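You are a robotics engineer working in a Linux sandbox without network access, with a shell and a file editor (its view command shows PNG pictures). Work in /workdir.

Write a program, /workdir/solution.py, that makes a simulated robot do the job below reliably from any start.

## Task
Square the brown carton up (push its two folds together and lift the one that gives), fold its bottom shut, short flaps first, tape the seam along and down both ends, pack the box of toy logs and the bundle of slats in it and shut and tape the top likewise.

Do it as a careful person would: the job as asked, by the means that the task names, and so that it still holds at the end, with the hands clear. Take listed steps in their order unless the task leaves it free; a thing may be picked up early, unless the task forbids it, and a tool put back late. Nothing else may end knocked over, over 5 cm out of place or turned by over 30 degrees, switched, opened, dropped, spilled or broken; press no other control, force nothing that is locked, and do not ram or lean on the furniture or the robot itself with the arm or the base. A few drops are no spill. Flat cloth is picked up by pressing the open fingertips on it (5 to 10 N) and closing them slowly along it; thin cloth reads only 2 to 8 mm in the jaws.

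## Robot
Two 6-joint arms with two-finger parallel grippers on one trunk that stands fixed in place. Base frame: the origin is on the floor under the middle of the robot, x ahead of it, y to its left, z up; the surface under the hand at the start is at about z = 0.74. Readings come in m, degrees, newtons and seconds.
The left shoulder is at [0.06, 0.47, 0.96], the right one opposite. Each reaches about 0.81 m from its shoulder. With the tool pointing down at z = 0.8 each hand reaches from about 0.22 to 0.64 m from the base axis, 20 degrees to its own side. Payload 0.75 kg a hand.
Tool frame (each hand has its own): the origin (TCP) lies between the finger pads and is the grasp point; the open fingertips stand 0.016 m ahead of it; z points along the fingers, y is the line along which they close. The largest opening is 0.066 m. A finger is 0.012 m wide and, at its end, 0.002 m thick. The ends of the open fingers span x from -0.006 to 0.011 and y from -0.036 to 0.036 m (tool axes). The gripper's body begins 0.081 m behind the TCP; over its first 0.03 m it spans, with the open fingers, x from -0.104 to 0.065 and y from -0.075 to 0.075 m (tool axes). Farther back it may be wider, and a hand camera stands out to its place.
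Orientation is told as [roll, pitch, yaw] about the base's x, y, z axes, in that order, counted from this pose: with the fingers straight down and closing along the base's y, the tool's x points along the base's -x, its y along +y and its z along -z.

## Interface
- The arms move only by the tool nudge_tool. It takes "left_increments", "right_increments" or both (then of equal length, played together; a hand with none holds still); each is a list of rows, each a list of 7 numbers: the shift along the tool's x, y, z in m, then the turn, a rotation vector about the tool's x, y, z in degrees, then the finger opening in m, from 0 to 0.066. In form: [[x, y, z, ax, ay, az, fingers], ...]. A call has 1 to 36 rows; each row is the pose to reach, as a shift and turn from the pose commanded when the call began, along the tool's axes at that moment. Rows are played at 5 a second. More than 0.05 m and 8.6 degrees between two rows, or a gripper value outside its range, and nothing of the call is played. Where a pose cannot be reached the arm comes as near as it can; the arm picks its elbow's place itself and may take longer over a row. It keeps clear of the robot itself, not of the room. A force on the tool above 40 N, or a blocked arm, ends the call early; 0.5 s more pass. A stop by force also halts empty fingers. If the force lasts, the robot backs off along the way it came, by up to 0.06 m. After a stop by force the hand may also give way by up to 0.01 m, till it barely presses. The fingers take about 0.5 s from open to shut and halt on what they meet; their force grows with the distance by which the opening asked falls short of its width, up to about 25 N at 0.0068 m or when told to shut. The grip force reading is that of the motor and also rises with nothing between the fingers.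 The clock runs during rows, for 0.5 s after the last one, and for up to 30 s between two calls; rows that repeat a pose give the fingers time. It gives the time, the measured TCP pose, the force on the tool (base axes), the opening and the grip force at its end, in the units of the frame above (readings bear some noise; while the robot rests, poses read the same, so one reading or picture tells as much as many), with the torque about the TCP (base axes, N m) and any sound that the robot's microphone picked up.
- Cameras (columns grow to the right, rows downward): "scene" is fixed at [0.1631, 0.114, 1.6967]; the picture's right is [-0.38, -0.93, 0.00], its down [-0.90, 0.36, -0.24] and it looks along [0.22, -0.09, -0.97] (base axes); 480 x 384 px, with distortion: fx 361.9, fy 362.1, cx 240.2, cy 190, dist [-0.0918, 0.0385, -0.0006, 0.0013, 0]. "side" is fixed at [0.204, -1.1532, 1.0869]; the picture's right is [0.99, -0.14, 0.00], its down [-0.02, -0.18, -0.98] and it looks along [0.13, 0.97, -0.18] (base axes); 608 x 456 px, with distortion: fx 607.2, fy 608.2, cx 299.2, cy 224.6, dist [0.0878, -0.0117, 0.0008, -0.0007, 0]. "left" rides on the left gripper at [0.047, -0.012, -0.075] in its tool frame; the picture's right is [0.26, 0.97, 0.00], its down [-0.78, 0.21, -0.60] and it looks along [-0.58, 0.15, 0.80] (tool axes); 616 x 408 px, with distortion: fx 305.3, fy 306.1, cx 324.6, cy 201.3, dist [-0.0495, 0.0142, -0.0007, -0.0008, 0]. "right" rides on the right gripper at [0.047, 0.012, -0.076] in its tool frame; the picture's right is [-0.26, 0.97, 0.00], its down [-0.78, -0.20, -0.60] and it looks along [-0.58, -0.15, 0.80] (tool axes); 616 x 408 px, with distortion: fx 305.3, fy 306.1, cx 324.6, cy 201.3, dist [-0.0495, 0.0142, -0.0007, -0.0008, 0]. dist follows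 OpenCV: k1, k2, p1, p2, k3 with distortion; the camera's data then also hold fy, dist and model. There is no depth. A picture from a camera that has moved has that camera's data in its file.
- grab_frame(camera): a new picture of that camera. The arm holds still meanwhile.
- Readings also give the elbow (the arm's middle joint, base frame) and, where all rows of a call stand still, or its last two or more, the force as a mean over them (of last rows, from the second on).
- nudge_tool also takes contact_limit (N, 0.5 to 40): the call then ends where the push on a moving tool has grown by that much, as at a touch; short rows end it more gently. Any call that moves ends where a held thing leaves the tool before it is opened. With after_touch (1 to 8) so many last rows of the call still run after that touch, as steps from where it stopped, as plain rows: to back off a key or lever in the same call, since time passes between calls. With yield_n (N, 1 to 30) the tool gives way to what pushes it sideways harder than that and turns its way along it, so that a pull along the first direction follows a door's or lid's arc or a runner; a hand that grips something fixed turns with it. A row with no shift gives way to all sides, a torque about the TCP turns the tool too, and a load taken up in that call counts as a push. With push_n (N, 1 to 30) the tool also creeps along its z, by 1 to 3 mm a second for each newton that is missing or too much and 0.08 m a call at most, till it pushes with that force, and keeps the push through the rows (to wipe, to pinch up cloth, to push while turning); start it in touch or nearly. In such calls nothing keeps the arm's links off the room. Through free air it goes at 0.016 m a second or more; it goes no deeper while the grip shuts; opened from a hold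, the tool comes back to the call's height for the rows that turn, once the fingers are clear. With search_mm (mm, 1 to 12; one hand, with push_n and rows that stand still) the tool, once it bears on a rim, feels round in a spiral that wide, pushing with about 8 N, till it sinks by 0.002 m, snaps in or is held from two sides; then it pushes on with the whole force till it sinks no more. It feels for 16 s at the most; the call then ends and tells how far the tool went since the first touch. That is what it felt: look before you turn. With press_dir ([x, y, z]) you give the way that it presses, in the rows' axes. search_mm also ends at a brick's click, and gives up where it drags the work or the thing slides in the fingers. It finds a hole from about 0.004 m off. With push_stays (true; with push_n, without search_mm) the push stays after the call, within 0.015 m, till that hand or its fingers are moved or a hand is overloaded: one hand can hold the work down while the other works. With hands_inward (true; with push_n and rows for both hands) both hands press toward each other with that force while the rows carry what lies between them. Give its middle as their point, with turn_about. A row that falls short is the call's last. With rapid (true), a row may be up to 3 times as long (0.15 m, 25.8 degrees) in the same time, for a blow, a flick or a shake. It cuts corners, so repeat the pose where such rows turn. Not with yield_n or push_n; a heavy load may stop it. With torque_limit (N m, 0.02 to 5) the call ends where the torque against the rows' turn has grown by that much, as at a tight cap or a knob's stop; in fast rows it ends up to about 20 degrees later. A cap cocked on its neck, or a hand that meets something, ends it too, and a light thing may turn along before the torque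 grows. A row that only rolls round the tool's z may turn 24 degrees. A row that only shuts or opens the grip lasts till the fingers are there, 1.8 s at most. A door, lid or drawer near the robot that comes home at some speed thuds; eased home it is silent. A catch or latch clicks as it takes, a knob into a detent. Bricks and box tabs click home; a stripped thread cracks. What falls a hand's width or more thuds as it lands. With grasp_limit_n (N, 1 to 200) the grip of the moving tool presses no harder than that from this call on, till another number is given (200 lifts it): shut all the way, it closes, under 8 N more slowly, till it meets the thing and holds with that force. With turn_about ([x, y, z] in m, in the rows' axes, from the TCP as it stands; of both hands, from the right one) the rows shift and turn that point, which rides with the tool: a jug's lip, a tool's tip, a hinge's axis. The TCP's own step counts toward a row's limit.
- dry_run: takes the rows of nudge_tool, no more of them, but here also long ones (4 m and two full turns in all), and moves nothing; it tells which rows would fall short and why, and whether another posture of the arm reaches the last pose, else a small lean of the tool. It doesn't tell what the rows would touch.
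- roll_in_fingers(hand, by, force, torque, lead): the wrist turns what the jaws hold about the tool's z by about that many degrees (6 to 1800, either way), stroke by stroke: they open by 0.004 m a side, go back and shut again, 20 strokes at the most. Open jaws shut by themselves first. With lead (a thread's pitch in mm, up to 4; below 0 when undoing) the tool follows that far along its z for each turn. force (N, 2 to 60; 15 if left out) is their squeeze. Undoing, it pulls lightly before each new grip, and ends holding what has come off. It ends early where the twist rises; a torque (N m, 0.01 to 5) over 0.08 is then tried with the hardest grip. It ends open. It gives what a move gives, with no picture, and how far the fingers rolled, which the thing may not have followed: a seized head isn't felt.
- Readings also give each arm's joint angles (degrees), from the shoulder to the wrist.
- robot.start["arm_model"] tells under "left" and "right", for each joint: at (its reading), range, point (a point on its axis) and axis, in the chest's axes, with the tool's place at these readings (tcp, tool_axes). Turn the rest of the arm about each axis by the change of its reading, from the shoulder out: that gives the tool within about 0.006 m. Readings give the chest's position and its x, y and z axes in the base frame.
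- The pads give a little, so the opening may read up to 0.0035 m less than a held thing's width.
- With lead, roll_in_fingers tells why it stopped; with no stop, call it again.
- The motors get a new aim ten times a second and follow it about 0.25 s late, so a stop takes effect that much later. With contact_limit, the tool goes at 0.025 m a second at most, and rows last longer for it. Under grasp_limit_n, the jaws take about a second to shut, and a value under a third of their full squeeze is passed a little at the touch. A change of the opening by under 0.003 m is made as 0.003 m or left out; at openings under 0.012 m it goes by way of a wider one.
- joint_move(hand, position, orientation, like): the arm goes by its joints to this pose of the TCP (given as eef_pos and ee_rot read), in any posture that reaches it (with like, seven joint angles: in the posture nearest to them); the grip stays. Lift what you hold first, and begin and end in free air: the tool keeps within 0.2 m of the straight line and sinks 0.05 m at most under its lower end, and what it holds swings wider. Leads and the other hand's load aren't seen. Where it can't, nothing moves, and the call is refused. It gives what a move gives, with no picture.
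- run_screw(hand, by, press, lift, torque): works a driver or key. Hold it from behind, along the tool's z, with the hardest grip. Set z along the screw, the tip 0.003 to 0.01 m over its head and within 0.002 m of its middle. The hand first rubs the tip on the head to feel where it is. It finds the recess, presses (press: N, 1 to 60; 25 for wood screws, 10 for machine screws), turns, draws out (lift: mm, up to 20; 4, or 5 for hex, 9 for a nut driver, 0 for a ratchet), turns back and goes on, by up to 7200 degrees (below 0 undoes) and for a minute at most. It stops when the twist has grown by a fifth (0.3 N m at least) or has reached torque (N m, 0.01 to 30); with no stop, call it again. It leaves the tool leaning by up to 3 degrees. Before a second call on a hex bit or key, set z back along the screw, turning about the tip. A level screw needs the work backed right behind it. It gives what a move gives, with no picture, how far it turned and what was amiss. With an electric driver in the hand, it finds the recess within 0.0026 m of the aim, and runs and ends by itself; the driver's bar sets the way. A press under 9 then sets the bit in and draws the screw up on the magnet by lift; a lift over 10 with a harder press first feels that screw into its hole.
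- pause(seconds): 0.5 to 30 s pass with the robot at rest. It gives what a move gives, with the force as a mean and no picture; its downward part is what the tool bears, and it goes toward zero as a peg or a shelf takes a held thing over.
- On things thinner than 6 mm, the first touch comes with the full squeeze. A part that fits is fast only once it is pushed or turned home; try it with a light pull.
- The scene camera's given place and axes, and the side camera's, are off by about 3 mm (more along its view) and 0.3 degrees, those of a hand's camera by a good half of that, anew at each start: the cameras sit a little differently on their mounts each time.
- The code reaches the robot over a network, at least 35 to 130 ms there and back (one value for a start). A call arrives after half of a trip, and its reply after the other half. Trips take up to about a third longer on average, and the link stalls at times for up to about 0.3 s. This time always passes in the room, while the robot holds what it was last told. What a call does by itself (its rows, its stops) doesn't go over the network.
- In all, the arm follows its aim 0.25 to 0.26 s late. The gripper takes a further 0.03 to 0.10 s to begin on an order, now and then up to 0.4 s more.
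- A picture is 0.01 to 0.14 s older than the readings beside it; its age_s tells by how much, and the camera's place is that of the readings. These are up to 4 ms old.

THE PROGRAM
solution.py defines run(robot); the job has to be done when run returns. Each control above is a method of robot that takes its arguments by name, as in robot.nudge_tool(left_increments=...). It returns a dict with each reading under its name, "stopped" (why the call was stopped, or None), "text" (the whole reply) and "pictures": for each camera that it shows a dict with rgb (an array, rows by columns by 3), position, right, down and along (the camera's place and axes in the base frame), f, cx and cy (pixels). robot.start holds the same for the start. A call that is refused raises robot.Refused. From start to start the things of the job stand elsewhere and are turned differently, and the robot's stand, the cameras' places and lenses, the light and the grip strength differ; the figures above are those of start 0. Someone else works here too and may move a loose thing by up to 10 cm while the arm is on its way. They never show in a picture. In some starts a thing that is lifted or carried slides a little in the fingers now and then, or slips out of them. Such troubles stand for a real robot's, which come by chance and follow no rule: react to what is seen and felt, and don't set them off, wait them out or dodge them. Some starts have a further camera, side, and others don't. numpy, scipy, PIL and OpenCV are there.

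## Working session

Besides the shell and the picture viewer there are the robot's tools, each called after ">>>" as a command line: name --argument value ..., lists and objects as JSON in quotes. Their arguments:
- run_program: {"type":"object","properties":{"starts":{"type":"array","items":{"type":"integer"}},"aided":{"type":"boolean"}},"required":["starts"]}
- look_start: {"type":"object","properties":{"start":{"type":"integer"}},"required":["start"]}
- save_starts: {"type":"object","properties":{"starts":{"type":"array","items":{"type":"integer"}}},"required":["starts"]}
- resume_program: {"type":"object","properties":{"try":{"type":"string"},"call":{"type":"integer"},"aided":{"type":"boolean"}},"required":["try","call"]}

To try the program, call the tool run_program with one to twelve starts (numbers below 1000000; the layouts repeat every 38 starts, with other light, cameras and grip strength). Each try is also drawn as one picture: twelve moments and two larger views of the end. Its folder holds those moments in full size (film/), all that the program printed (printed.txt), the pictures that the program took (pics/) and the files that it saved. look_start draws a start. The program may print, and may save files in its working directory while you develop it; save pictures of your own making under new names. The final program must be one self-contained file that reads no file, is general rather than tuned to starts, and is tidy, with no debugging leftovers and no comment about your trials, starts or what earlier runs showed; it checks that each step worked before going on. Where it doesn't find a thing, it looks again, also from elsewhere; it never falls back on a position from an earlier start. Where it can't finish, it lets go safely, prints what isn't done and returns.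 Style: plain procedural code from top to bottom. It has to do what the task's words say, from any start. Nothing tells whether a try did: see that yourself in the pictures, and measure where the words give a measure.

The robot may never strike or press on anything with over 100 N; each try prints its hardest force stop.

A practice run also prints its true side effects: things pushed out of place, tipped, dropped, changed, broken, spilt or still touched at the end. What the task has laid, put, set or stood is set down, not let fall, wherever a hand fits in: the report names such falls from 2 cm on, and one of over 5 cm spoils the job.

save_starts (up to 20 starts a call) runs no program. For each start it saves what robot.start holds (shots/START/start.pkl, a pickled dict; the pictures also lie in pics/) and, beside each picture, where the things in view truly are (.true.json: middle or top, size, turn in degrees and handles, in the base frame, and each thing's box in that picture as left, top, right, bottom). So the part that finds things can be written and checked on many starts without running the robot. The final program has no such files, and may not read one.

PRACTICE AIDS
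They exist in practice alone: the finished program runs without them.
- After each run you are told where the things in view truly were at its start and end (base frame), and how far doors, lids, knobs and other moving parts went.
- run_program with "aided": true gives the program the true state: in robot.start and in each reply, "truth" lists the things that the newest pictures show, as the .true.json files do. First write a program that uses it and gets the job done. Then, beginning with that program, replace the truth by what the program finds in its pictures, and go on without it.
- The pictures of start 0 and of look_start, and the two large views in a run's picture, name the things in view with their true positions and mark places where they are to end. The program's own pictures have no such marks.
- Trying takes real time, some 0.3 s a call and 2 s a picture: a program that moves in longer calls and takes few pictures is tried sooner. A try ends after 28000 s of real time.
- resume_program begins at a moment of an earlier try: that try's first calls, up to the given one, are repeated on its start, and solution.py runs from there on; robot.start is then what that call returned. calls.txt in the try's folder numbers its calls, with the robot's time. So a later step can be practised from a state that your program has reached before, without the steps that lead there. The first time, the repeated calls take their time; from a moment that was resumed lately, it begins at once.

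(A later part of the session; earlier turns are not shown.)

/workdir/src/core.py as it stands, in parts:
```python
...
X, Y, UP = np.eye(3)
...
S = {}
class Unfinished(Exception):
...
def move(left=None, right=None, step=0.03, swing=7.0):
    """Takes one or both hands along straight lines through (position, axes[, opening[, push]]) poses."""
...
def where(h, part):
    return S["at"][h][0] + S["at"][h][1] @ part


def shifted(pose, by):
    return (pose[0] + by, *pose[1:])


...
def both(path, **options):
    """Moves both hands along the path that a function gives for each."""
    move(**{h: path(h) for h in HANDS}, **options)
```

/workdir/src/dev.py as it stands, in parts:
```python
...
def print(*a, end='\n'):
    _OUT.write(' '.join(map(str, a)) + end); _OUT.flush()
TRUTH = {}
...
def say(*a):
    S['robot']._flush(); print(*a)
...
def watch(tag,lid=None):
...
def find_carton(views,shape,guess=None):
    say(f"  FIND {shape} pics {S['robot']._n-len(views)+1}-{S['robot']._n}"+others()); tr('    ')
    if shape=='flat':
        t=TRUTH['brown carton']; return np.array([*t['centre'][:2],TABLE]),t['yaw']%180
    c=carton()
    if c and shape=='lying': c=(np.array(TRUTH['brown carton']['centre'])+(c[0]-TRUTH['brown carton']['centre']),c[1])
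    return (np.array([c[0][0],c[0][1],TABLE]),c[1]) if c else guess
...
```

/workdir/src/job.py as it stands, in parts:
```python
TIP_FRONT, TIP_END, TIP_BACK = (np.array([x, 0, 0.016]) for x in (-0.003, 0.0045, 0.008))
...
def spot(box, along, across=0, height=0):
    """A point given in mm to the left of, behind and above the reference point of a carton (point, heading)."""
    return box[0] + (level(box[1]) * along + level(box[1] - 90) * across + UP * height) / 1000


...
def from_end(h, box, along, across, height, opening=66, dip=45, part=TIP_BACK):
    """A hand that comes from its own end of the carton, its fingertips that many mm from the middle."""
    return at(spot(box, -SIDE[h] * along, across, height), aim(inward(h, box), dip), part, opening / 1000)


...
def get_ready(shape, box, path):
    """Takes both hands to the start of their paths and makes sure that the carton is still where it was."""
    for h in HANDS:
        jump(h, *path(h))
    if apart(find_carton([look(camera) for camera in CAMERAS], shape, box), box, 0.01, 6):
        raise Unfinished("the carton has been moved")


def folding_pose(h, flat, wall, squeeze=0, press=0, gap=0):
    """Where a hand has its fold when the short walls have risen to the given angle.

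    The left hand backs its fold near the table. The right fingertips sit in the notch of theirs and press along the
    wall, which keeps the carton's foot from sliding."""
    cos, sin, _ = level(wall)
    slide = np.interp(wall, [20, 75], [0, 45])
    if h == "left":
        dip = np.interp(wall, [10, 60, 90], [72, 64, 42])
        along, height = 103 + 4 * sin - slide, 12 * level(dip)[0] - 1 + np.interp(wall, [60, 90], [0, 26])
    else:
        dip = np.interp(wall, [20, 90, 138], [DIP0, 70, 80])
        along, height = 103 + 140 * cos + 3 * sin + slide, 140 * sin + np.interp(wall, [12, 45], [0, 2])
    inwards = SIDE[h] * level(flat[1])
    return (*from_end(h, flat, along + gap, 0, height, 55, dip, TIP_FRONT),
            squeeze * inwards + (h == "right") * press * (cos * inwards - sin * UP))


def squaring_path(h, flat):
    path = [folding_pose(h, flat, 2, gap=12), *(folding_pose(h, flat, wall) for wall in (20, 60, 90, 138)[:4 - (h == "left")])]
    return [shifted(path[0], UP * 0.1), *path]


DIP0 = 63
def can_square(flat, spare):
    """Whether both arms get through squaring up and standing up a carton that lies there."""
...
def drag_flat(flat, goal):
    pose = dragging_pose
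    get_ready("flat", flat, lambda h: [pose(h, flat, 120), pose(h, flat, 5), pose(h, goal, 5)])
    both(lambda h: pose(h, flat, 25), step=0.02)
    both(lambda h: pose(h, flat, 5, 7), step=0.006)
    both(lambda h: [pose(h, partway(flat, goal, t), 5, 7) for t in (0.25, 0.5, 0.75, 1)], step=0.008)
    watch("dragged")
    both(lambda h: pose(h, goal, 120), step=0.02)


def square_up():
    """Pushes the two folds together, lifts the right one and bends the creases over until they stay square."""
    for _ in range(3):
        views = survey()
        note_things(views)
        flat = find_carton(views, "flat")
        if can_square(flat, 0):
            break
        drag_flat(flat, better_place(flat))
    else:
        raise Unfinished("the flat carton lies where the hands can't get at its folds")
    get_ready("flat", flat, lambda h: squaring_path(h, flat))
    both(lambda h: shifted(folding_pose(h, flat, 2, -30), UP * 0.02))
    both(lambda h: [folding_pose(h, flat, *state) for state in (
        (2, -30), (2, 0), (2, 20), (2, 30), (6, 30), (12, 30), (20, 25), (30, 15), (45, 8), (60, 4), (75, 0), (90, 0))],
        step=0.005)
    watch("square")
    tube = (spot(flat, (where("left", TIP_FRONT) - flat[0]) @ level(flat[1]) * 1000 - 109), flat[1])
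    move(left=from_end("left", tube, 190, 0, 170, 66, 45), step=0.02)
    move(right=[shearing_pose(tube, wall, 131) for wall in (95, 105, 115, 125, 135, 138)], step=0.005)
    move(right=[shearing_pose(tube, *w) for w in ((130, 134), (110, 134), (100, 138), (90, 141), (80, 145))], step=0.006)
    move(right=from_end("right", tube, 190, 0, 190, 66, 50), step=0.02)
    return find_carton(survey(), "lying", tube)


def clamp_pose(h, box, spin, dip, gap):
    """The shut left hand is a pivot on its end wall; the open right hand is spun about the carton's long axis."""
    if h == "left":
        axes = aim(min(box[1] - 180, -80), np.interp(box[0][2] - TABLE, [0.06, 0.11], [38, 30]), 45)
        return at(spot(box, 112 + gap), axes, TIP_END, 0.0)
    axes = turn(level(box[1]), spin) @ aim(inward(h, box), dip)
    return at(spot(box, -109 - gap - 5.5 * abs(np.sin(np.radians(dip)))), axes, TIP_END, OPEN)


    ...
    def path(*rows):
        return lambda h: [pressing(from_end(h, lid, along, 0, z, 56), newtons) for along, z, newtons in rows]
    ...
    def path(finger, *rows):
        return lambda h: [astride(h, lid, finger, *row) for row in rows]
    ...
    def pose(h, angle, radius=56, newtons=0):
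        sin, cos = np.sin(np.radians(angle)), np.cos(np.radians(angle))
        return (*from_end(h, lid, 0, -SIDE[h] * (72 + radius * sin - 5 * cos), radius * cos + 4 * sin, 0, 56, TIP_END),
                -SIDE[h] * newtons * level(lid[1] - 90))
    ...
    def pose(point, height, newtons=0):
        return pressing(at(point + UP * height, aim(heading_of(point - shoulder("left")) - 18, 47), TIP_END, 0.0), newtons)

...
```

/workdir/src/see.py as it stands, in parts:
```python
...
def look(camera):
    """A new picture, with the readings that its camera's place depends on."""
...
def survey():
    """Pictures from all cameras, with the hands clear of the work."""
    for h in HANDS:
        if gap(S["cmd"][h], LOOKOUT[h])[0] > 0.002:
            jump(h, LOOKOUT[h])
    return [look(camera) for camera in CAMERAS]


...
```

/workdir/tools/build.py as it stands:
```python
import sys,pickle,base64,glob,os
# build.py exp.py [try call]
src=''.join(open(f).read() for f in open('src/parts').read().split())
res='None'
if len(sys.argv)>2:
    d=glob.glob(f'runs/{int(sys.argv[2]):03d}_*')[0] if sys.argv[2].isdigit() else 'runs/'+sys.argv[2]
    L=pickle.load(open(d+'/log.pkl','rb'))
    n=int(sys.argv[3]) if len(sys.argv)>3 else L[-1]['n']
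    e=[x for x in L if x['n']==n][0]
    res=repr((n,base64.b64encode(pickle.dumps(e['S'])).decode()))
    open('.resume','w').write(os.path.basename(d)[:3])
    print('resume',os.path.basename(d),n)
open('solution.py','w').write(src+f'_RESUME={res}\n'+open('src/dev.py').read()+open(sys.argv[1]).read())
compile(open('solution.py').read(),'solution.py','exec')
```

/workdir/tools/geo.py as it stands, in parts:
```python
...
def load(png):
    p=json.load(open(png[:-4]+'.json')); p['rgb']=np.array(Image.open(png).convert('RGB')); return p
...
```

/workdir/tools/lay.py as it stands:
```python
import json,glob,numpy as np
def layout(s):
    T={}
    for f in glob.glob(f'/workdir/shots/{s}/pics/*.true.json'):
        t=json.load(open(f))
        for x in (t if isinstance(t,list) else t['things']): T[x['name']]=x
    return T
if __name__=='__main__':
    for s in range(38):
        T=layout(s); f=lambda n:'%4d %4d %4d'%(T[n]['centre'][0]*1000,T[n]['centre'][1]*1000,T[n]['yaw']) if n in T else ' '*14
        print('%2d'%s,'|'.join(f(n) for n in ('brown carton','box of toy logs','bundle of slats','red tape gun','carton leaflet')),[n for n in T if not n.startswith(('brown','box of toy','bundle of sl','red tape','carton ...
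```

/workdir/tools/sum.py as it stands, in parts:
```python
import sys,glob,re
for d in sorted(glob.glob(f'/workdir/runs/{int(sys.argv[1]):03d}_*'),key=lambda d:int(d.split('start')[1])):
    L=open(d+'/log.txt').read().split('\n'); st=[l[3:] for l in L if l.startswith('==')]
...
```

```bash
cd /workdir && ls -t exp | head -5 && cat exp/$(ls -t exp | head -1) && cat runs/078*/log.txt | head -70; ls runs | tail -30; cat src/parts; cat tools/env.py tools/fake.py | head -150
```

```text
j2.py
j5.py
j4.py
j3.py
j1.py
def D(): return np.linalg.norm(where('left',TIP_FRONT)-where('right',TIP_FRONT))*1000
def experiment():
    global WATCH
    WATCH='scene'
    look('scene'); look('left'); look('right')
    t=TRUTH['brown carton']; flat=(np.array([*t['centre'][:2],0.74]),t['yaw']%180)
    both(lambda h: shifted(folding_pose(h, flat, 2, 0, 15), UP * 0.02))
    for states in (((2, 0, 15),(2, 0)), ((2, 12),), ((12, 15),),((20, 15),), ((30, 10), (45, 5), (60, 3)), ((75, 2), (90, 2))):
        both(lambda h: [folding_pose(h, flat, *state) for state in states], step=0.005)
        watch(str(states[-1])); say('D %.1f'%D(), (where('left',TIP_FRONT)[2]*1000-740).round(1),(where('right',TIP_FRONT)[2]*1000-740).round(1))
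        if states[-1][0]==20 and D()>346: return
    move(left=from_end("left", flat, 145, 0, 170, 66, 45), step=0.02)
    watch('b')
    for walls in ((100,), (110,120), (130, 138)):
        move(right=[folding_pose('right',flat, wall) for wall in walls], step=0.005)
        watch(str(walls))
    move(right=[folding_pose('right',flat, wall,0, 10) for wall in (130,110,90,80)], step=0.008)
    watch('back')
    move(right=shifted(folding_pose('right',flat,80,0,30),UP*0.06), step=0.02)
    watch('end')
#38 t45 | l [413 53 776] e[-1 1 -1] a0.2 F[2 -1 4] w55.9 | r [412 -342 780] e[-2 0 2] a0.2 F[2 0 4] w55.9
#39 t47 | l [419 40 760] e[5 3 3] a0.3 F[-8 12 8] w55.9 | r [415 -327 758] e[1 0 1] a0.1 F[-5 -4 4] w55.9
  pic 40 (2, 0) bb=0 fb=0 lb=0 rb=-0 lw=2 | C[ 415 -144  746] y91
D 349.4 5.3 5.5
#41 t48 | l [418 39 760] e[4 2 3] a0.2 F[-8 19 3] w55.7 | r [417 -328 758] e[3 -1 0] a0.8 F[-7 -11  3] w55.9
  pic 42 (2, 12) bb=0 fb=0 lb=0 rb=-0 lw=2 | C[ 414 -145  746] y90
D 348.6 5.2 5.3
#43 t49 | l [418 38 760] e[4 1 3] a0.6 F[12 1 1] w55.7 | r [413 -325 780] e[-1 -1 -2] a0.3 F[4 -12 -6] w55.9
  pic 44 (12, 15) bb=0 fb=0 lb=0 rb=-0 lw=10 | C[ 412 -144  756] y89
D 346.7 5.5 27.4
#45 t51 | l [417 39 760] e[3 0 2] a0.3 F[10 2 -3] w55.7 | r [416 -320 801] e[2 0 0] a0.4 F[-1 -13 -6] w55.9
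  pic 46 (20, 15) bb=0 fb=0 lb=0 rb=-0 lw=19 | C[ 412 -141  766] y89
D 343.8 5.4 48.3
#47 t55 | l [420 14 760] e[6 5 3] a0.9 F[-7 17 8] w55.9 | r [417 -296 871] e[3 -3 4] a0.8 F[0 -6 -2] w55.9
  pic 48 (60, 3) bb=0 fb=0 lb=0 rb=-0 lw=55 | C[ 413 -144  802] y89
D 312.7 7.2 116.0
#49 t58 | l [418 11 774] e[4 10 -8] a1.2 F[8 -1 -8] w55.9 | r [419 -236 898] e[5 2 16] a2.1 F[-8 -9 17] w56.1
  pic 50 (90, 2) bb=0 fb=0 lb=0 rb=-0 lw=88 | C[ 413 -118  824] y90
D 257.0 25.6 142.1
#51 t60 | l [415 77 924] e[1 0 -3] a0.3 F[6 -4 -4] w63.9
  pic 52 b bb=0 fb=0 lb=0 rb=-0 lw=80 | C[ 413 -115  812] y90
#53 t62 | r [419 -210 900] e[5 5 23] a2.9 F[-7 -6 22] w56.1
  pic 54 (100,) bb=0 fb=0 lb=0 rb=-0 lw=91 | C[ 413 -102  814] y90
#55 t65 | r [418 -157 890] e[4 18 32] a4.9 F[-5 3 24] w55.9
  pic 56 (110, 120) bb=0 fb=0 lb=0 rb=-0 lw=114 | C[413 -74 808] y90
#57 t67 | r [421 -148 861] e[7 3 28] a3.3 F[-10 -14 26] w54.3
  pic 58 (130, 138) bb=0 fb=0 lb=0 rb=-0 lw=135 | C[416 -89 793] y90
#59 t71 | r [414 -268 884] e[0 3 4] a0.9 F[7 6 3] w53.8
  pic 60 back bb=0 fb=1 lb=0 rb=-0 lw=118 | C[ 408 -190  806] y91
#61 t72 | r [414 -290 940] e[0 1 -1] a0.1 F[1 2 -5] w53.8
  pic 62 end bb=0 fb=1 lb=-0 rb=-0 lw=84 | C[ 408 -230  814] y91
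061_start2
062_start2
063_start2
064_start2
065_start2
066_start2
066_start23
067_start0
067_start1
067_start10
067_start15
067_start18
067_start28
067_start32
067_start33
067_start4
067_start5
067_start6
067_start9
068_start0
069_start0
070_start0
071_start0
072_start0
073_start0
074_start0
075_start0
076_start0
077_start5
078_start5
src/core.py src/see.py src/job.py
import sys,pickle,os,numpy as np
sys.path.insert(0,'/workdir/tools')
from lay import layout
np.set_printoptions(precision=3,suppress=True,linewidth=200)
G=globals()
exec(''.join(open('/workdir/'+f).read() for f in open('/workdir/src/parts').read().split()))
class R0: start=pickle.load(open('/workdir/shots/2/start.pkl','rb'))
def setup(n):
    begin(R0); T={**layout(2),'red tape gun':layout(8)['red tape gun'],**layout(n)}
    if os.path.exists('/workdir/tools/extra.pkl'): T.update(pickle.load(open('/workdir/tools/extra.pkl','rb')).get(n,{}))
    t=T['carton leaflet']; ax=turn(UP,t['yaw']+90)@LEAFLET_AXES
    S['things']['leaflet']=(np.array(t['centre'])+ax[:,2]*-0.02,ax,np.array([.44,.33,.1]))
    G['find_goods']=lambda v,name:(np.array(T[name]['centre']),T[name]['yaw']); G['find_gun']=lambda v:(np.array(T['red tape gun']['handles'][0]),T['red tape gun']['yaw'])
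    note_things(None); S['work']=(np.array([0.362,-0.13,TABLE]),132); S['gun']=(GUN_GRIP[0],turn(Y,-13.5)@GUN_GRIP[1])
    t=T['brown carton']; return T,(np.array([*t['centre'][:2],0.74]),t['yaw']%180)
def near(points):
    d={n:(np.abs((points-c)@a)-s/2).max(1).min() for n,(c,a,s) in S['things'].items()}; k=min(d,key=d.get); return '%s%d'%(k[-5:],d[k]*1000)
def room(h,path):
    q=posture(h,path,-1)
    if q is None: return 'X'
    w=follow(h,q,path); m=np.minimum(w-JOINT_LOW,JOINT_HIGH-w).min(0); P=[forward(h,x) for x in w]; pts=hand_points(P)
    return 'q%d:%d v%d span%d deck%d'%(m.argmin()+1,m.min(),np.abs(np.diff(w,axis=0)).max(),606-1000*max(np.linalg.norm(p-HAND*R[:,2]-shoulder(h)) for p,R in P),np.maximum(pts[:,0]-0.175,pts[:,2]-0.83).min()*1000)
"""kinematic stand-in: runs solution.py's job with idealised finders on the layouts given"""
import sys,os,pickle,numpy as np
sys.path.insert(0,"/workdir/tools"); from lay import layout
from scipy.spatial.transform import Rotation as Rot
src=open('solution.py').read(); D='/tmp/fake'+''.join(sys.argv[1:2]); os.makedirs(D,exist_ok=True); os.chdir(D)
def one(n):
    st=pickle.load(open(f'/workdir/shots/{n}/start.pkl','rb')); G={}; exec(compile(src,'solution.py','exec'),G); S=G['S']; msg=[]
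    T={**layout(2),'red tape gun':layout(8)['red tape gun'],**layout(n)}; T.update(pickle.load(open('/workdir/tools/extra.pkl','rb')).get(n,{}) if os.path.exists('/workdir/tools/extra.pkl') else {})
    class Ref(Exception): pass
    class F:
        Refused=Ref; start=st; t=0
        def rep(s,**new):
            r=dict(time_s=s.t,stopped=None,text='')
            for h in G['HANDS']:
                if h in new: q=new[h][0]; q=q+G['sag'](h,q); w=new[h][1]
                else: q=S['joints'][h]; w=S['width'][h]
                if w==0 and h=='right': w=0.022
                p,R=G['forward'](h,q)
                r.update({h+'_eef_pos':p,h+'_ee_rot':Rot.from_matrix(R@G['TOOL_DOWN']).as_euler('xyz',degrees=True),h+'_joint angles':np.insert(q,2,0),h+'_ft_force':np.zeros(3),h+'_gripper_width':w,'heard':'rip, snap'})
            return r
        def nudge_tool(s,**k):
            new={}
            for h in G['HANDS']:
                if h+'_increments' in k:
                    p,R=S['sent'][h]; q=S['joints'][h]; last=np.zeros(7); rows=np.array(k[h+'_increments'])
                    for r in rows:
                        if np.linalg.norm(r[:3]-last[:3])>0.05 or (Rot.from_rotvec(last[3:6],degrees=True).inv()*Rot.from_rotvec(r[3:6],degrees=True)).magnitude()>np.radians(8.6): msg.append(f'ROW TOO LONG {h}')
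                        last=r; m=G['inverse'](h,p+R@r[:3],R@Rot.from_rotvec(r[3:6],degrees=True).as_matrix(),q)
                        if np.abs(m-q).max()>30: msg.append(f"fast {h[0]} {who()} {np.abs(m-q).max():.0f}")
                        q=m
                    new[h]=(q,r[6])
            s.t+=0.2*len(rows)+0.6; return s.rep(**new)
        def joint_move(s,hand,position,orientation,like):
            if who() not in('calibrate','stand_up','survey','turn_over','slide_to_work'): msg.append(f"swing {hand[0]} {who()} {np.abs(np.delete(like,2)-S['joints'][hand]).max():.0f}")
            s.t+=2; return s.rep(**{hand:(G['inverse'](hand,np.array(position),Rot.from_euler('xyz',orientation,degrees=True).as_matrix()@G['TOOL_DOWN'],np.delete(like,2)),S['width'][hand])})
        def grab_frame(s,camera): return dict(pictures={camera:st['pictures'][camera]})
    def who():
        import inspect
        return [f.function for f in inspect.stack(0) if f.filename=='solution.py' and f.function not in('f','play','move','both','jump','swing_to','get_ready','carry','roll','roll_aloft','glide')][0]
    def fit(v):
        S['_cal']=(0,{}); t=T['carton leaflet']; ax=G['turn'](G['UP'],t['yaw']+90)@G['LEAFLET_AXES']
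        S['things']['leaflet']=(np.array(t['centre'])+ax[:,2]*-0.02,ax,np.array([.44,.33,.1])); return True
    def fc(v,shape,guess=None):
        if shape=='flat': t=T['brown carton']; return np.array([*t['centre'][:2],0.74]),t['yaw']%180
        if shape=='lying' and 'tube' not in T: T['tube']=(G['spot'](guess,-5),guess[1]+2)
        return T['tube'] if shape=='lying' else G['raised'](guess,0.74)
    df,dg=G['drag_flat'],G['drag_goods']
    def drag_flat(a,b): msg.append(f"DRAG flat {G['mm'](b[0]-a[0])[:2]} {b[1]-a[1]:.0f}"); df(a,b); T['brown carton']=dict(centre=b[0],yaw=b[1])
    def drag_goods(n,t,w):
        mv=G['move']; P=[]
        def rec(*a,**k): mv(*a,**k); P.append(S['cmd']['left'][0])
        G['move']=rec; dg(n,t,w); G['move']=mv; d=(P[-2]-P[-3])*[1,1,0]
        msg.append(f"DRAG {n[-5:]} {G['mm'](d[:2])}"); G['TRUTH'][n]=dict(G['TRUTH'][n],centre=t[0]+d)
    g,R=G['GUN_GRIP']
    G.update(fit_errors=fit,find_carton=fc,drag_flat=drag_flat,drag_goods=drag_goods,watch=lambda*a:None,gun_in_hand=lambda:(g,G['turn'](G['Y'],-13.5)@R))
    G['cv2']=type('c',(),dict(vars(G['cv2']),imwrite=lambda*a:0))
    G['TRUTH'].update(T); G['TRUTH']['_new']=[]
    f=F(); G['run'](f); t=open('log.txt').read()
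    print(n,'t%.0f'%f.t,[l for l in t.split('\n') if l.startswith('==')][-1:] if 'Traceback' in t else 'ok',t[t.index('Traceback'):][-(700 if len(sys.argv)==2 else 90):] if 'Traceback' in t else '',*dict.fromkeys(msg),sep='; ')
for n in sys.argv[1:] or range(38): one(int(n))
```

```bash
cd /workdir && python3 - <<'E'
s=open('src/job.py').read()
s=s.replace("DIP0 = 63\n","").replace("[DIP0, 70, 80]","[66, 70, 80]")
a=s.index('    get_ready("flat", flat, lambda h: squaring_path(h, flat))'); b=s.index('def clamp_pose')
s=s[:a]+'''    return open_tube(flat)


def open_tube(flat):
    def fold(*states):
        both(lambda h: [folding_pose(h, flat, *state) for state in states], step=0.005)
        return np.linalg.norm(where("left", TIP_FRONT) - where("right", TIP_FRONT))
    get_ready("flat", flat, lambda h: squaring_path(h, flat))
    both(lambda h: shifted(folding_pose(h, flat, 2, gap=12), UP * 0.02))
    span = fold((2, 0, 0, 12), (2,), (2, 12))
    if not any(fold((15, squeeze)) < span - 0.0017 for squeeze in (16, 20, 24)):
        fold((2, 10), (2, 0, 0, 12))
        raise Unfinished("neither fold of the carton gives")
    fold((20, 15), (30, 10), (45, 5, 4), (60, 3, 8), (75, 2, 12), (90, 2, 12))
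    watch("square")
    move(left=from_end("left", flat, 145, 0, 170, 66, 45), step=0.02)
    move(right=[folding_pose("right", flat, wall, 0, 12) for wall in (100, 110, 120, 130, 138)], step=0.005)
    watch("over")
    move(right=[shifted(folding_pose("right", flat, wall, gap=gap), UP * 0.004) for wall, gap in
                ((138, 0), (125, 4), (110, 8), (90, 12), (75, 15))], step=0.008)
    watch("back")
    move(right=shifted(folding_pose("right", flat, 75, gap=30), UP * 0.06), step=0.02)
    return find_carton(survey(), "lying", (spot(flat, -45), flat[1]))


'''+s[b:]
s=s.replace("[pose(h, flat, 120), pose(h, flat, 5), pose(h, goal, 5)]","[pose(h, flat, 120), pose(h, flat, 12), pose(h, goal, 12)]")
s=s.replace("pose(h, flat, 5, 7)","pose(h, flat, 12, 6)").replace("t), 5, 7)","t), 12, 6)").replace("pose(h, flat, 25)","pose(h, flat, 30)")
open('src/job.py','w').write(s)
E
cat > exp/k1.py <<'E'
def experiment():
    look('scene'); look('left'); look('right')
    t=TRUTH['brown carton']; flat=(np.array([*t['centre'][:2],0.74]),t['yaw']%180)
    box=open_tube(flat); say(box)
E
python3 tools/build.py exp/k1.py 067_start5 34; grep -n "FIND" runs/067_start32/log.txt; du -sh runs; df -h /workdir | tail -1
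```

```text
resume 067_start5 34
18:  FIND flat pics 27-29
22:  FIND flat pics 32-34 leaflet[844 -60 873 -89   0]
34:  FIND lying pics 45-47
40:  FIND lying pics 51-53
51:  FIND standing pics 63-65
57:  FIND standing pics 68-70
78:  FIND sealed pics 90-91
126:  FIND sealed pics 144-146 gun[ 565 -423  769   -5    0]
133:  FIND sealed pics 151-153
145:  FIND open pics 164-166
150:  FIND open pics 169-171
158:  FIND splayed pics 178-180
172:  FIND splayed pics 198-200 logs[ 374 -106  768  116    0]
186:  FIND splayed pics 218-220 slats[ 375 -108  804  -63    0]
192:  FIND splayed pics 224-226
203:  FIND splayed pics 236-238 logs[ 408 -161  768  134    0] slats[ 409 -162  804  -45    0]
208:  FIND splayed pics 241-243
229:  FIND shut pics 263-264
275:  FIND shut pics 315-317
1.6G	runs
/dev/vda        252G  3.6G   78G   5% /
```

>>> resume_program --try "067_start5" --call 34 --aided true

```text
start 5: the program ran to its end; ended at 77 s after 24 calls; force stops 0; side effects: none; picture: runs/079_start5/film.png
truly, at the start (base frame, m): brown carton middle [0.414, -0.074, 0.742], turned -90.0 degrees; box of toy logs middle [0.32, 0.132, 0.761], turned 108.0 degrees; brown carton inside top [0.375, -0.074, 0.813], turned -90.0 degrees; bundle of slats middle [0.465, 0.156, 0.755], turned -12.0 degrees; brown carton back bottom flap middle [0.334, -0.214, 0.751], turned to 0.0 degrees (shut 90.0, open 0.0); brown carton front bottom flap middle [0.333, -0.074, 0.742], turned to 0.0 degrees (shut 90.0, open 0.0); brown carton right bottom flap middle [0.338, -0.249, 0.744], turned to -0.0 degrees (shut 90.0, open 0.0); brown carton back wall middle [0.416, -0.213, 0.751], turned to 178.0 degrees (shut 90.0, open 0.0); brown carton left bottom flap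 middle [0.337, -0.039, 0.748], turned to 0.0 degrees (shut 90.0, open 0.0); brown carton right wall middle [0.416, -0.249, 0.744], turned to 2.0 degrees (shut 90.0, open 0.0); brown carton left wall middle [0.414, -0.038, 0.748], turned to 2.0 degrees (shut 90.0, open 0.0); brown carton back top flap middle [0.497, -0.213, 0.751], turned to 0.0 degrees (shut 90.0, open 0.0); brown carton right top flap middle [0.493, -0.248, 0.744], turned to -0.0 degrees (shut 90.0, open 0.0); brown carton front top flap middle [0.496, -0.073, 0.742], turned to 0.0 degrees (shut 90.0, open 0.0); brown carton left top flap middle [0.491, -0.038, 0.748], turned to 0.0 degrees (shut 90.0, open 0.0); red tape gun middle [0.442, -0.448, 0.769], turned 11.0 degrees
truly, at the end (base frame, m): brown carton middle [0.415, -0.117, 0.742], turned -91.0 degrees; box of toy logs middle [0.32, 0.132, 0.761], turned 108.0 degrees; brown carton inside top [0.375, -0.117, 0.813], turned -91.0 degrees; bundle of slats middle [0.465, 0.156, 0.755], turned -12.0 degrees; brown carton back top flap middle [0.496, -0.135, 0.884], turned to 0.0 degrees (shut 90.0, open 0.0); brown carton back wall middle [0.414, -0.134, 0.884], turned to 96.8 degrees (shut 90.0, open 0.0); brown carton right top flap middle [0.49, -0.234, 0.813], turned to -0.0 degrees (shut 90.0, open 0.0); brown carton right wall middle [0.413, -0.232, 0.813], turned to 83.2 degrees (shut 90.0, open 0.0); brown carton back bottom flap middle [0.333, -0.132, 0.884], turned to 0.0 degrees (shut 90.0, open 0.0); brown carton right bottom flap middle [0.335, -0.231, 0.813], turned to -0.0 degrees (shut 90.0, open 0.0); red tape gun middle [0.443, -0.448, 0.769], turned 9.0 degrees; brown carton left bottom flap middle [0.339, -0.017, 0.813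], turned to 0.0 degrees (shut 90.0, open 0.0); brown carton left wall middle [0.416, -0.019, 0.813], turned to 83.2 degrees (shut 90.0, open 0.0)
truly, parts that move: brown carton back bottom flap turns from 90 (shut) to 0 (open) degrees: 0 at the start, 0 to 0 on the way, 0 at the end; brown carton front bottom flap turns from 90 (shut) to 0 (open) degrees: 0 at the start, 0 to 0.3 on the way, 0.3 at the end; brown carton right bottom flap turns from 90 (shut) to 0 (open) degrees: -0 at the start, -0 to -0 on the way, -0 at the end; brown carton back wall turns from 90 (shut) to 0 (open) degrees: 178 at the start, 45 to 178 on the way, 96.8 at the end; brown carton left bottom flap turns from 90 (shut) to 0 (open) degrees: 0 at the start, 0 to 0 on the way, 0 at the end; brown carton right wall turns from 90 (shut) to 0 (open) degrees: 2 at the start, 2 to 135.1 on the way, 83.2 at the end; brown carton left wall turns from 90 (shut) to 0 (open) degrees: 2 at the start, 2 to 135.1 on the way, 83.2 at the end; brown carton back top flap turns from 90 (shut) to 0 (open) degrees: 0 at the start, 0 to 0 on the way, 0 at the end
```

```bash
cd /workdir && cat runs/079*/log.txt; ls runs/067_start32 | head -20; ls runs/067_start32/*.png | wc -l; for d in runs/067_*; do echo $d $(grep -c FIND $d/log.txt) $(tail -1 $d/log.txt | cut -c1-100); done; python3 - <<'E'
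import pickle
L=pickle.load(open('runs/067_start32/log.pkl','rb'))
e=[x for x in L if x['n']==63][0]
print(e.keys(), e['reply'].keys()); 
for t in e['reply']['truth']: print(t)
print(e['S'].keys())
E
```

```text
#38 t44 | l [416 48 856] e[2 -1 -1] a0.3 F[-8 9 0] w55.9
#39 t45 | r [413 -339 858] e[-1 -1 0] a0.3 F[0 1 3] w55.9
  FIND flat pics 40-42 logs[320 132 761 108   0] slats[465 156 755 -12   0] gun[ 442 -448  769   11    0]
     bb=0 fb=0 lb=0 rb=-0 lw=2 | C[ 415 -144  746] y91
#43 t46 | l [415 46 779] e[1 -3 2] a0.2 F[1 -1 2] w55.9 | r [413 -340 779] e[-1 -1 0] a0.3 F[2 0 3] w55.9
#44 t49 | l [417 38 760] e[3 1 3] a0.2 F[-1 14 7] w55.9 | r [417 -328 759] e[3 -1 0] a0.6 F[-5 -14  5] w55.9
#45 t51 | l [417 38 760] e[3 0 3] a0.3 F[8 4 -4] w55.9 | r [417 -323 790] e[3 -1 1] a0.3 F[-1 -14 -6] w55.9
#46 t58 | l [416  7 776] e[2 5 -7] a1.0 F[7 -2 -8] w55.9 | r [413 -234 897] e[-1 -1 1] a0.3 F[-7 -7 16] w55.9
  pic 47 square bb=0 fb=0 lb=0 rb=-0 lw=93 | C[ 412 -118  826] y90
#48 t61 | l [415 79 928] e[1 3 1] a0.5 F[5 -4 -3] w63.9
#49 t66 | r [422 -138 860] e[8 -12  9] a1.0 F[-9 -13 22] w56.4
  pic 50 over bb=0 fb=0 lb=0 rb=-0 lw=135 | C[420 -77 793] y91
#51 t72 | r [414 -286 894] e[0 -1 -1] a0.4 F[9 3 -3] w55.9
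  pic 52 back bb=0 fb=0 lb=0 rb=-0 lw=83 | C[ 414 -126  813] y89
#53 t73 | r [415 -299 949] e[1 0 -2] a0.1 F[1 1 -7] w55.9
#54 t75 | l [359 219 1180] e[-1 -1 0] a0.2 F[-8 6 -8] w63.9
#55 t77 | r [459 -361 1149] e[-1 -1 -1] a0.4 F[-10 -1 -7] w66.0
  FIND lying pics 56-58 leaflet[ 705 -124  873  -94    0]
     bb=0 lb=0 rb=-0 lw=83 | C[ 414 -126  813] y89
(array([ 0.4145, -0.1255,  0.74  ]), 88.8542371618249)
calls.txt
film
film.png
log.pkl
log.txt
p0003_scene.json
p0003_scene.png
p0005_left.json
p0005_left.png
p0007_left.json
p0007_left.png
p0009_left.json
p0009_left.png
p0011_left.json
p0011_left.png
p0014_right.json
p0014_right.png
p0016_right.json
p0016_right.png
p0018_right.json
136
runs/067_start0 11
runs/067_start1 2
runs/067_start10 5
runs/067_start15 2
runs/067_start18 15
runs/067_start28 11
runs/067_start32 19 DONE
runs/067_start33 19 DONE
runs/067_start4 17
runs/067_start5 11
runs/067_start6 11
runs/067_start9 14
dict_keys(['n', 'name', 'kw', 'reply', 'S']) dict_keys(['stopped', 'text', 'taken', 'truth'])
{'name': 'brown carton', 'centre': [0.336, -0.186, 0.856], 'size': [0.21, 0.091, 0.004], 'yaw': -45.0, 'tilt': 90, 'foot_top_z': [0.811, 0.902]}
{'name': 'box of toy logs', 'centre': [0.397, 0.136, 0.761], 'size': [0.125, 0.052, 0.042], 'yaw': 109.0, 'tilt': 0, 'foot_top_z': [0.74, 0.782]}
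{'name': 'brown carton inside', 'top': [0.386, -0.135, 0.896], 'size': [0.198, 0.128], 'yaw': -45.0}
{'name': 'bundle of slats', 'centre': [0.575, 0.123, 0.755], 'size': [0.15, 0.032, 0.03], 'yaw': -20.0, 'tilt': 0, 'foot_top_z': [0.74, 0.77]}
{'name': 'brown carton right bottom flap', 'centre': [0.471, -0.222, 0.934], 'handles': [[0.452, -0.234, 0.961]], 'moves': 'turns', 'axis': [-0.83, -0.55, 0.0], 'pivot': [0.471, -0.222, 0.898], 'now': -0.0, 'shut_open': [90.0, 0.0]}
{'name': 'brown carton front bottom flap', 'centre': [0.336, -0.186, 0.938], 'handles': [[0.312, -0.162, 0.965]], 'moves': 'turns', 'axis': [-0.71, 0.7, 0.0], 'pivot': [0.336, -0.186, 0.902], 'now': 0.6, 'shut_open': [90.0, 0.0]}
{'name': 'brown carton right wall', 'centre': [0.471, -0.221, 0.856], 'moves': 'turns', 'axis': [0.0, 0.0, 1.0], 'pivot': [0.412, -0.259, 0.856], 'now': 78.2, 'shut_open': [90.0, 0.0]}
{'name': 'brown carton back bottom flap', 'centre': [0.455, -0.106, 0.938], 'handles': [[0.479, -0.13, 0.965]], 'moves': 'turns', 'axis': [0.71, -0.7, 0.0], 'pivot': [0.455, -0.106, 0.902], 'now': 0.0, 'shut_open': [90.0, 0.0]}
{'name': 'brown carton left bottom flap', 'centre': [0.32, -0.071, 0.934], 'handles': [[0.338, -0.058, 0.961]], 'moves': 'turns', 'axis': [0.83, 0.55, 0.0], 'pivot': [0.32, -0.071, 0.898], 'now': 0.0, 'shut_open': [90.0, 0.0]}
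{'name': 'brown carton back wall', 'centre': [0.455, -0.106, 0.856], 'moves': 'turns', 'axis': [0.0, 0.0, 1.0], 'pivot': [0.528, -0.181, 0.856], 'now': 101.8, 'shut_open': [90.0, 0.0]}
{'name': 'brown carton right top flap', 'centre': [0.471, -0.222, 0.779], 'handles': [[0.471, -0.222, 0.752]], 'moves': 'turns', 'axis': [0.83, 0.55, 0.0], 'pivot': [0.471, -0.222, 0.815], 'now': -0.0, 'shut_open': [90.0, 0.0]}
{'name': 'red tape gun', 'centre': [0.563, -0.412, 0.769], 'size': [0.307, 0.125, 0.058], 'yaw': -1.0, 'tilt': 0, 'foot_top_z': [0.74, 0.798], 'handles': [[0.47, -0.429, 0.769]]}
{'name': 'brown carton front top flap', 'centre': [0.336, -0.186, 0.775], 'handles': [[0.337, -0.185, 0.748]], 'moves': 'turns', 'axis': [0.71, -0.7, 0.0], 'pivot': [0.336, -0.186, 0.811], 'now': 1.1, 'shut_open': [90.0, 0.0]}
{'name': 'brown carton left wall', 'centre': [0.32, -0.071, 0.856], 'moves': 'turns', 'axis': [0.0, 0.0, 1.0], 'pivot': [0.379, -0.033, 0.856], 'now': 78.2, 'shut_open': [90.0, 0.0]}
{'name': 'brown carton back top flap', 'centre': [0.455, -0.106, 0.775], 'handles': [[0.455, -0.106, 0.748]], 'moves': 'turns', 'axis': [-0.71, 0.7, 0.0], 'pivot': [0.455, -0.106, 0.811], 'now': -0.1, 'shut_open': [90.0, 0.0]}
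dict_keys(['read', 'at', 'joints', 'force', 'width', 'heard', 'things', 'mount', 'offset', 'lead', 'grip', 'push', 'load', 'sent', 'goal', 'cmd', 'gun_place', 'work', 'gun'])
```

```bash
cd /workdir && cat > tools/data.py <<'E'
"""offline data set: views + truth at each FIND of the runs given"""
import sys,pickle,os,re,glob,json,numpy as np,cv2
np.set_printoptions(precision=3,suppress=True,linewidth=200)
G=globals()
exec(''.join(open('/workdir/'+f).read() for f in open('/workdir/src/parts').read().split()))
def load_view(d,e):
    f=glob.glob(f"{d}/p{e['n']:04d}_*.png")[0]; cam=f[:-4].split('_')[-1]; pc=json.load(open(f[:-4]+'.json')); pc['rgb']=cv2.imread(f)[...,::-1].copy()
    class R:
        def grab_frame(s,camera): return dict(pictures={camera:pc})
    S.update(e['S']); S['robot']=R(); S['mount'].setdefault('side',np.zeros(6)); v=look(cam); v['n']=e['n']; return v
_L={}
def log(d):
    if d not in _L: _L[d]={e['n']:e for e in pickle.load(open(d+'/log.pkl','rb'))}
    return _L[d]
def truth_at(d,a,b):
    T={}; new=set()
    for n,e in log(d).items():
        if n>b: break
        for t in e['reply'].get('truth',[]):
            T[t['name']]=t
            if n>=a: new.add(t['name'])
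    T['_new']=new; return T
def finds(pat,shape=None):
    for d in sorted(glob.glob('/workdir/runs/'+pat)):
        for m in re.finditer(r'FIND (\w+) pics (\d+)-(\d+)',open(d+'/log.txt').read()):
            if shape is None or m[1] in shape.split():
                a,b=int(m[2]),int(m[3]); yield os.path.basename(d),m[1],a,b
def case(d,a,b):
    d='/workdir/runs/'+d; L=log(d)
    return [load_view(d,L[n]) for n in range(a,b+1) if L[n]['name']=='grab_frame'],truth_at(d,a,b)
def tile(ims,cols,size=(400,280),path='/workdir/v/a.png'):
    out=[]
    for im in ims:
        k=min(size[0]/im.shape[1],size[1]/im.shape[0]); r=cv2.resize(im,None,fx=k,fy=k,interpolation=cv2.INTER_AREA if k<1 else cv2.INTER_LINEAR)
        if r.ndim==2: r=np.dstack([r]*3)
        c=np.zeros((size[1],size[0],3),np.uint8); c[:r.shape[0],:r.shape[1]]=r[:size[1],:size[0]]; out.append(c)
    while len(out)%cols: out.append(out[0]*0)
    cv2.imwrite(path,np.vstack([np.hstack(out[i:i+cols]) for i in range(0,len(out),cols)])[...,::-1])
def label(im,t):
    im=im.copy(); cv2.putText(im,t,(5,22),0,0.7,(0,0,0),4); cv2.putText(im,t,(5,22),0,0.7,(255,255,0),2); return im
def mm(v): return np.round(np.asarray(v)*1000).astype(int)
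E
python3 - <<'E'
import sys; sys.path.insert(0,'tools')
from data import *
ims=[]
for d,s,a,b in finds('067_start32'):
    if a in (27,32,45,63,90,144,164,178,218,263,315,68):
        V,T=case(d,a,b)
        ims+= [label(v['rgb'],f"{s} {v['n']}") for v in V]+[np.zeros((10,10,3),np.uint8)]*(3-len(V))
tile(ims,6,(330,230))
E
```

```text
(no output)
```

View /workdir/v/a.png

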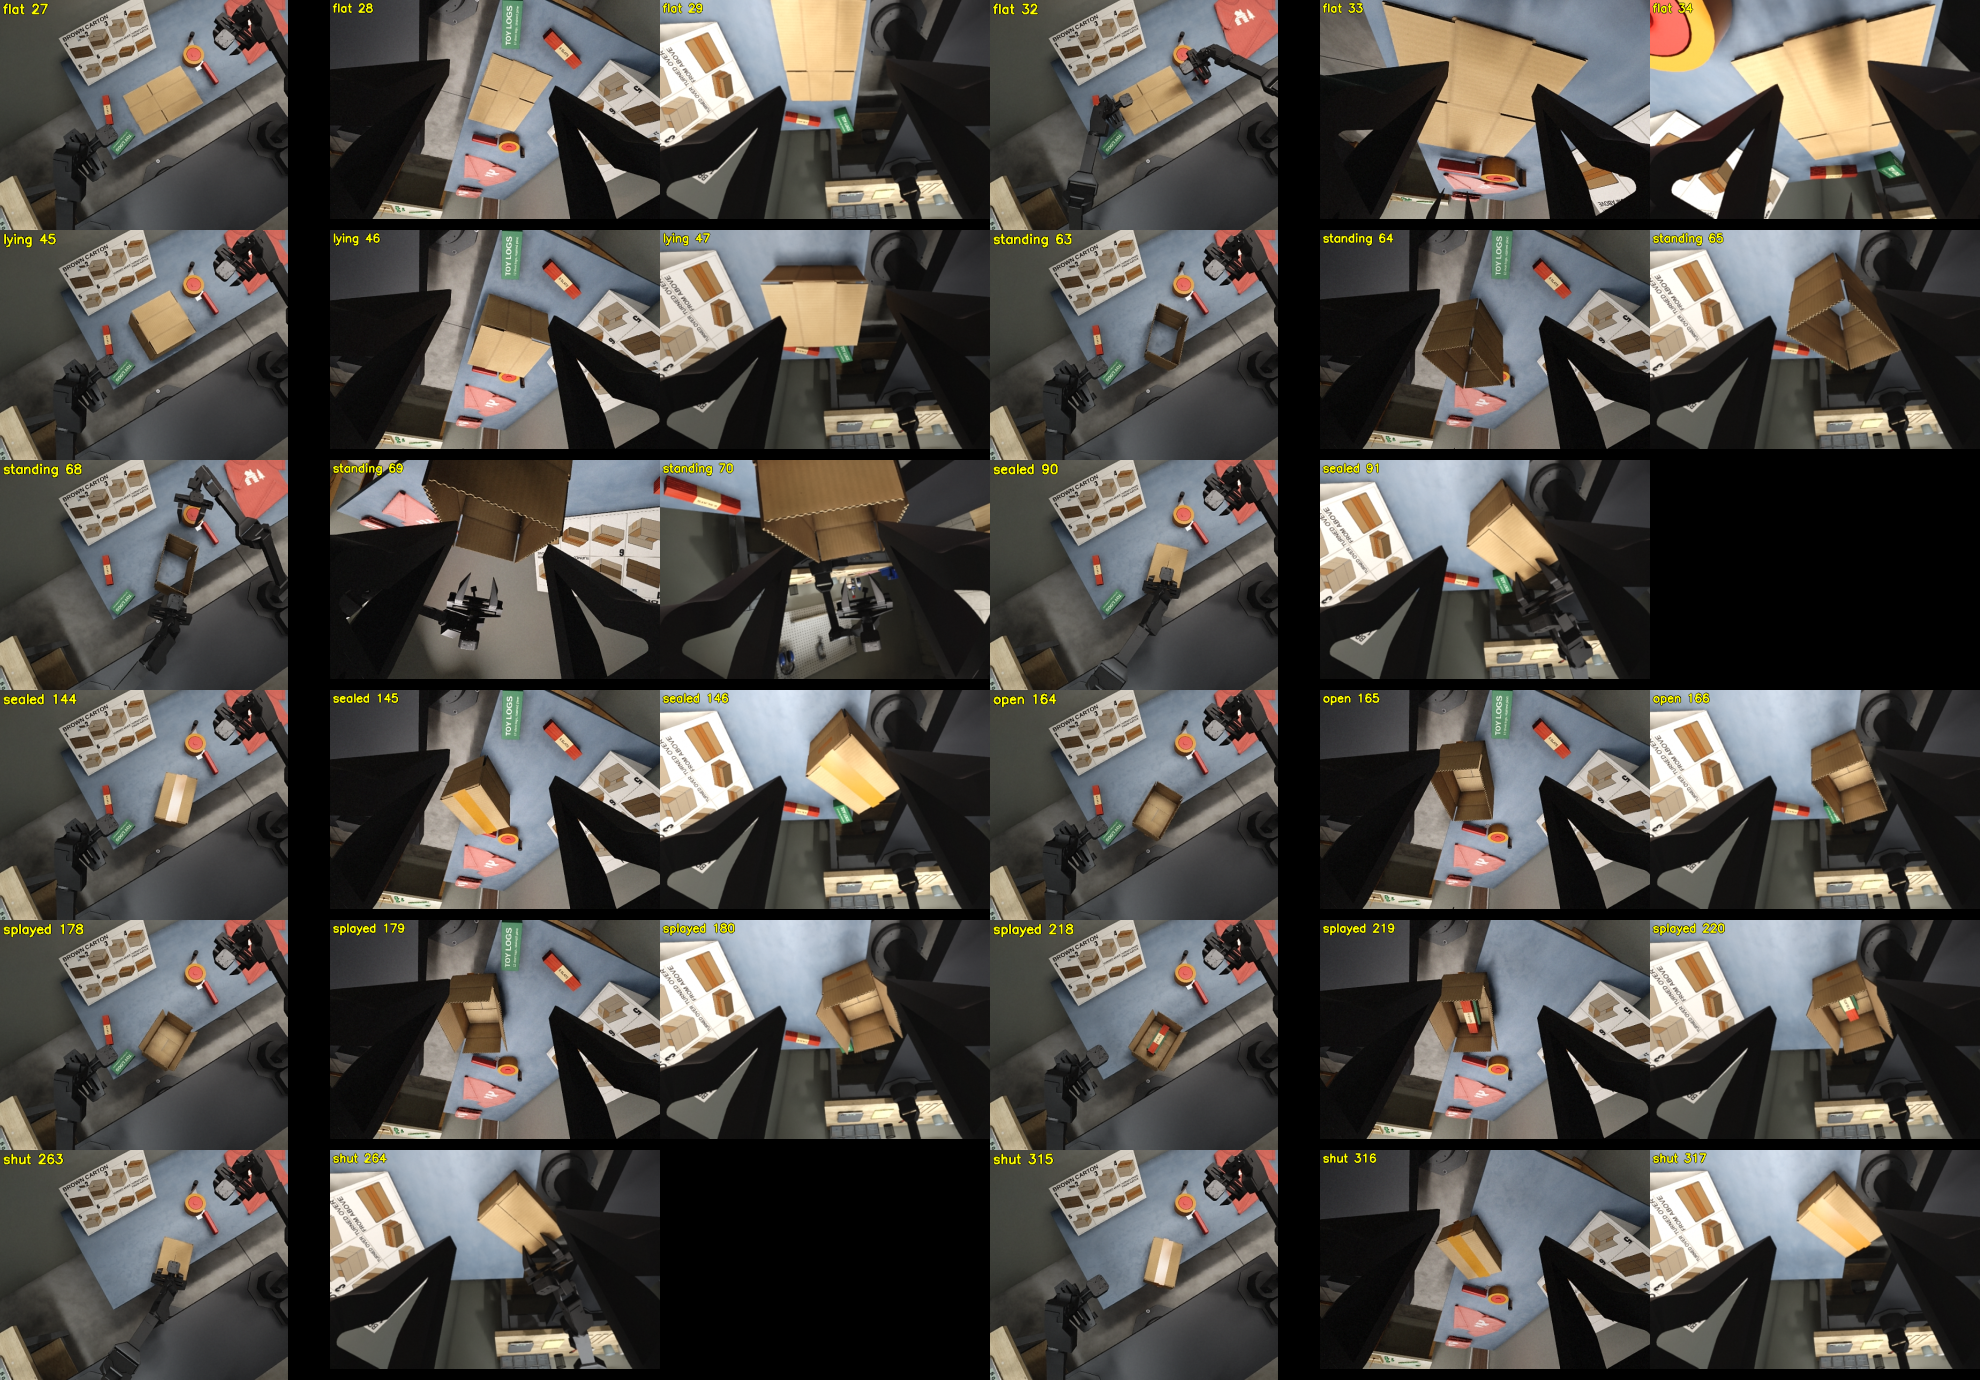

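```bash
cd /workdir && python3 - <<'E'
import sys; sys.path.insert(0,'tools')
from data import *
ims=[];seen=set()
for d,s,a,b in finds('067_*','flat'):
    if d in seen: continue
    seen.add(d)
    V,T=case(d,a,b)
    ims+= [label(v['rgb'],f"{d[9:]} {v['n']}") for v in V]+[np.zeros((10,10,3),np.uint8)]*(3-len(V))
tile(ims,6,(330,230))
E
```

```text
(no output)
```

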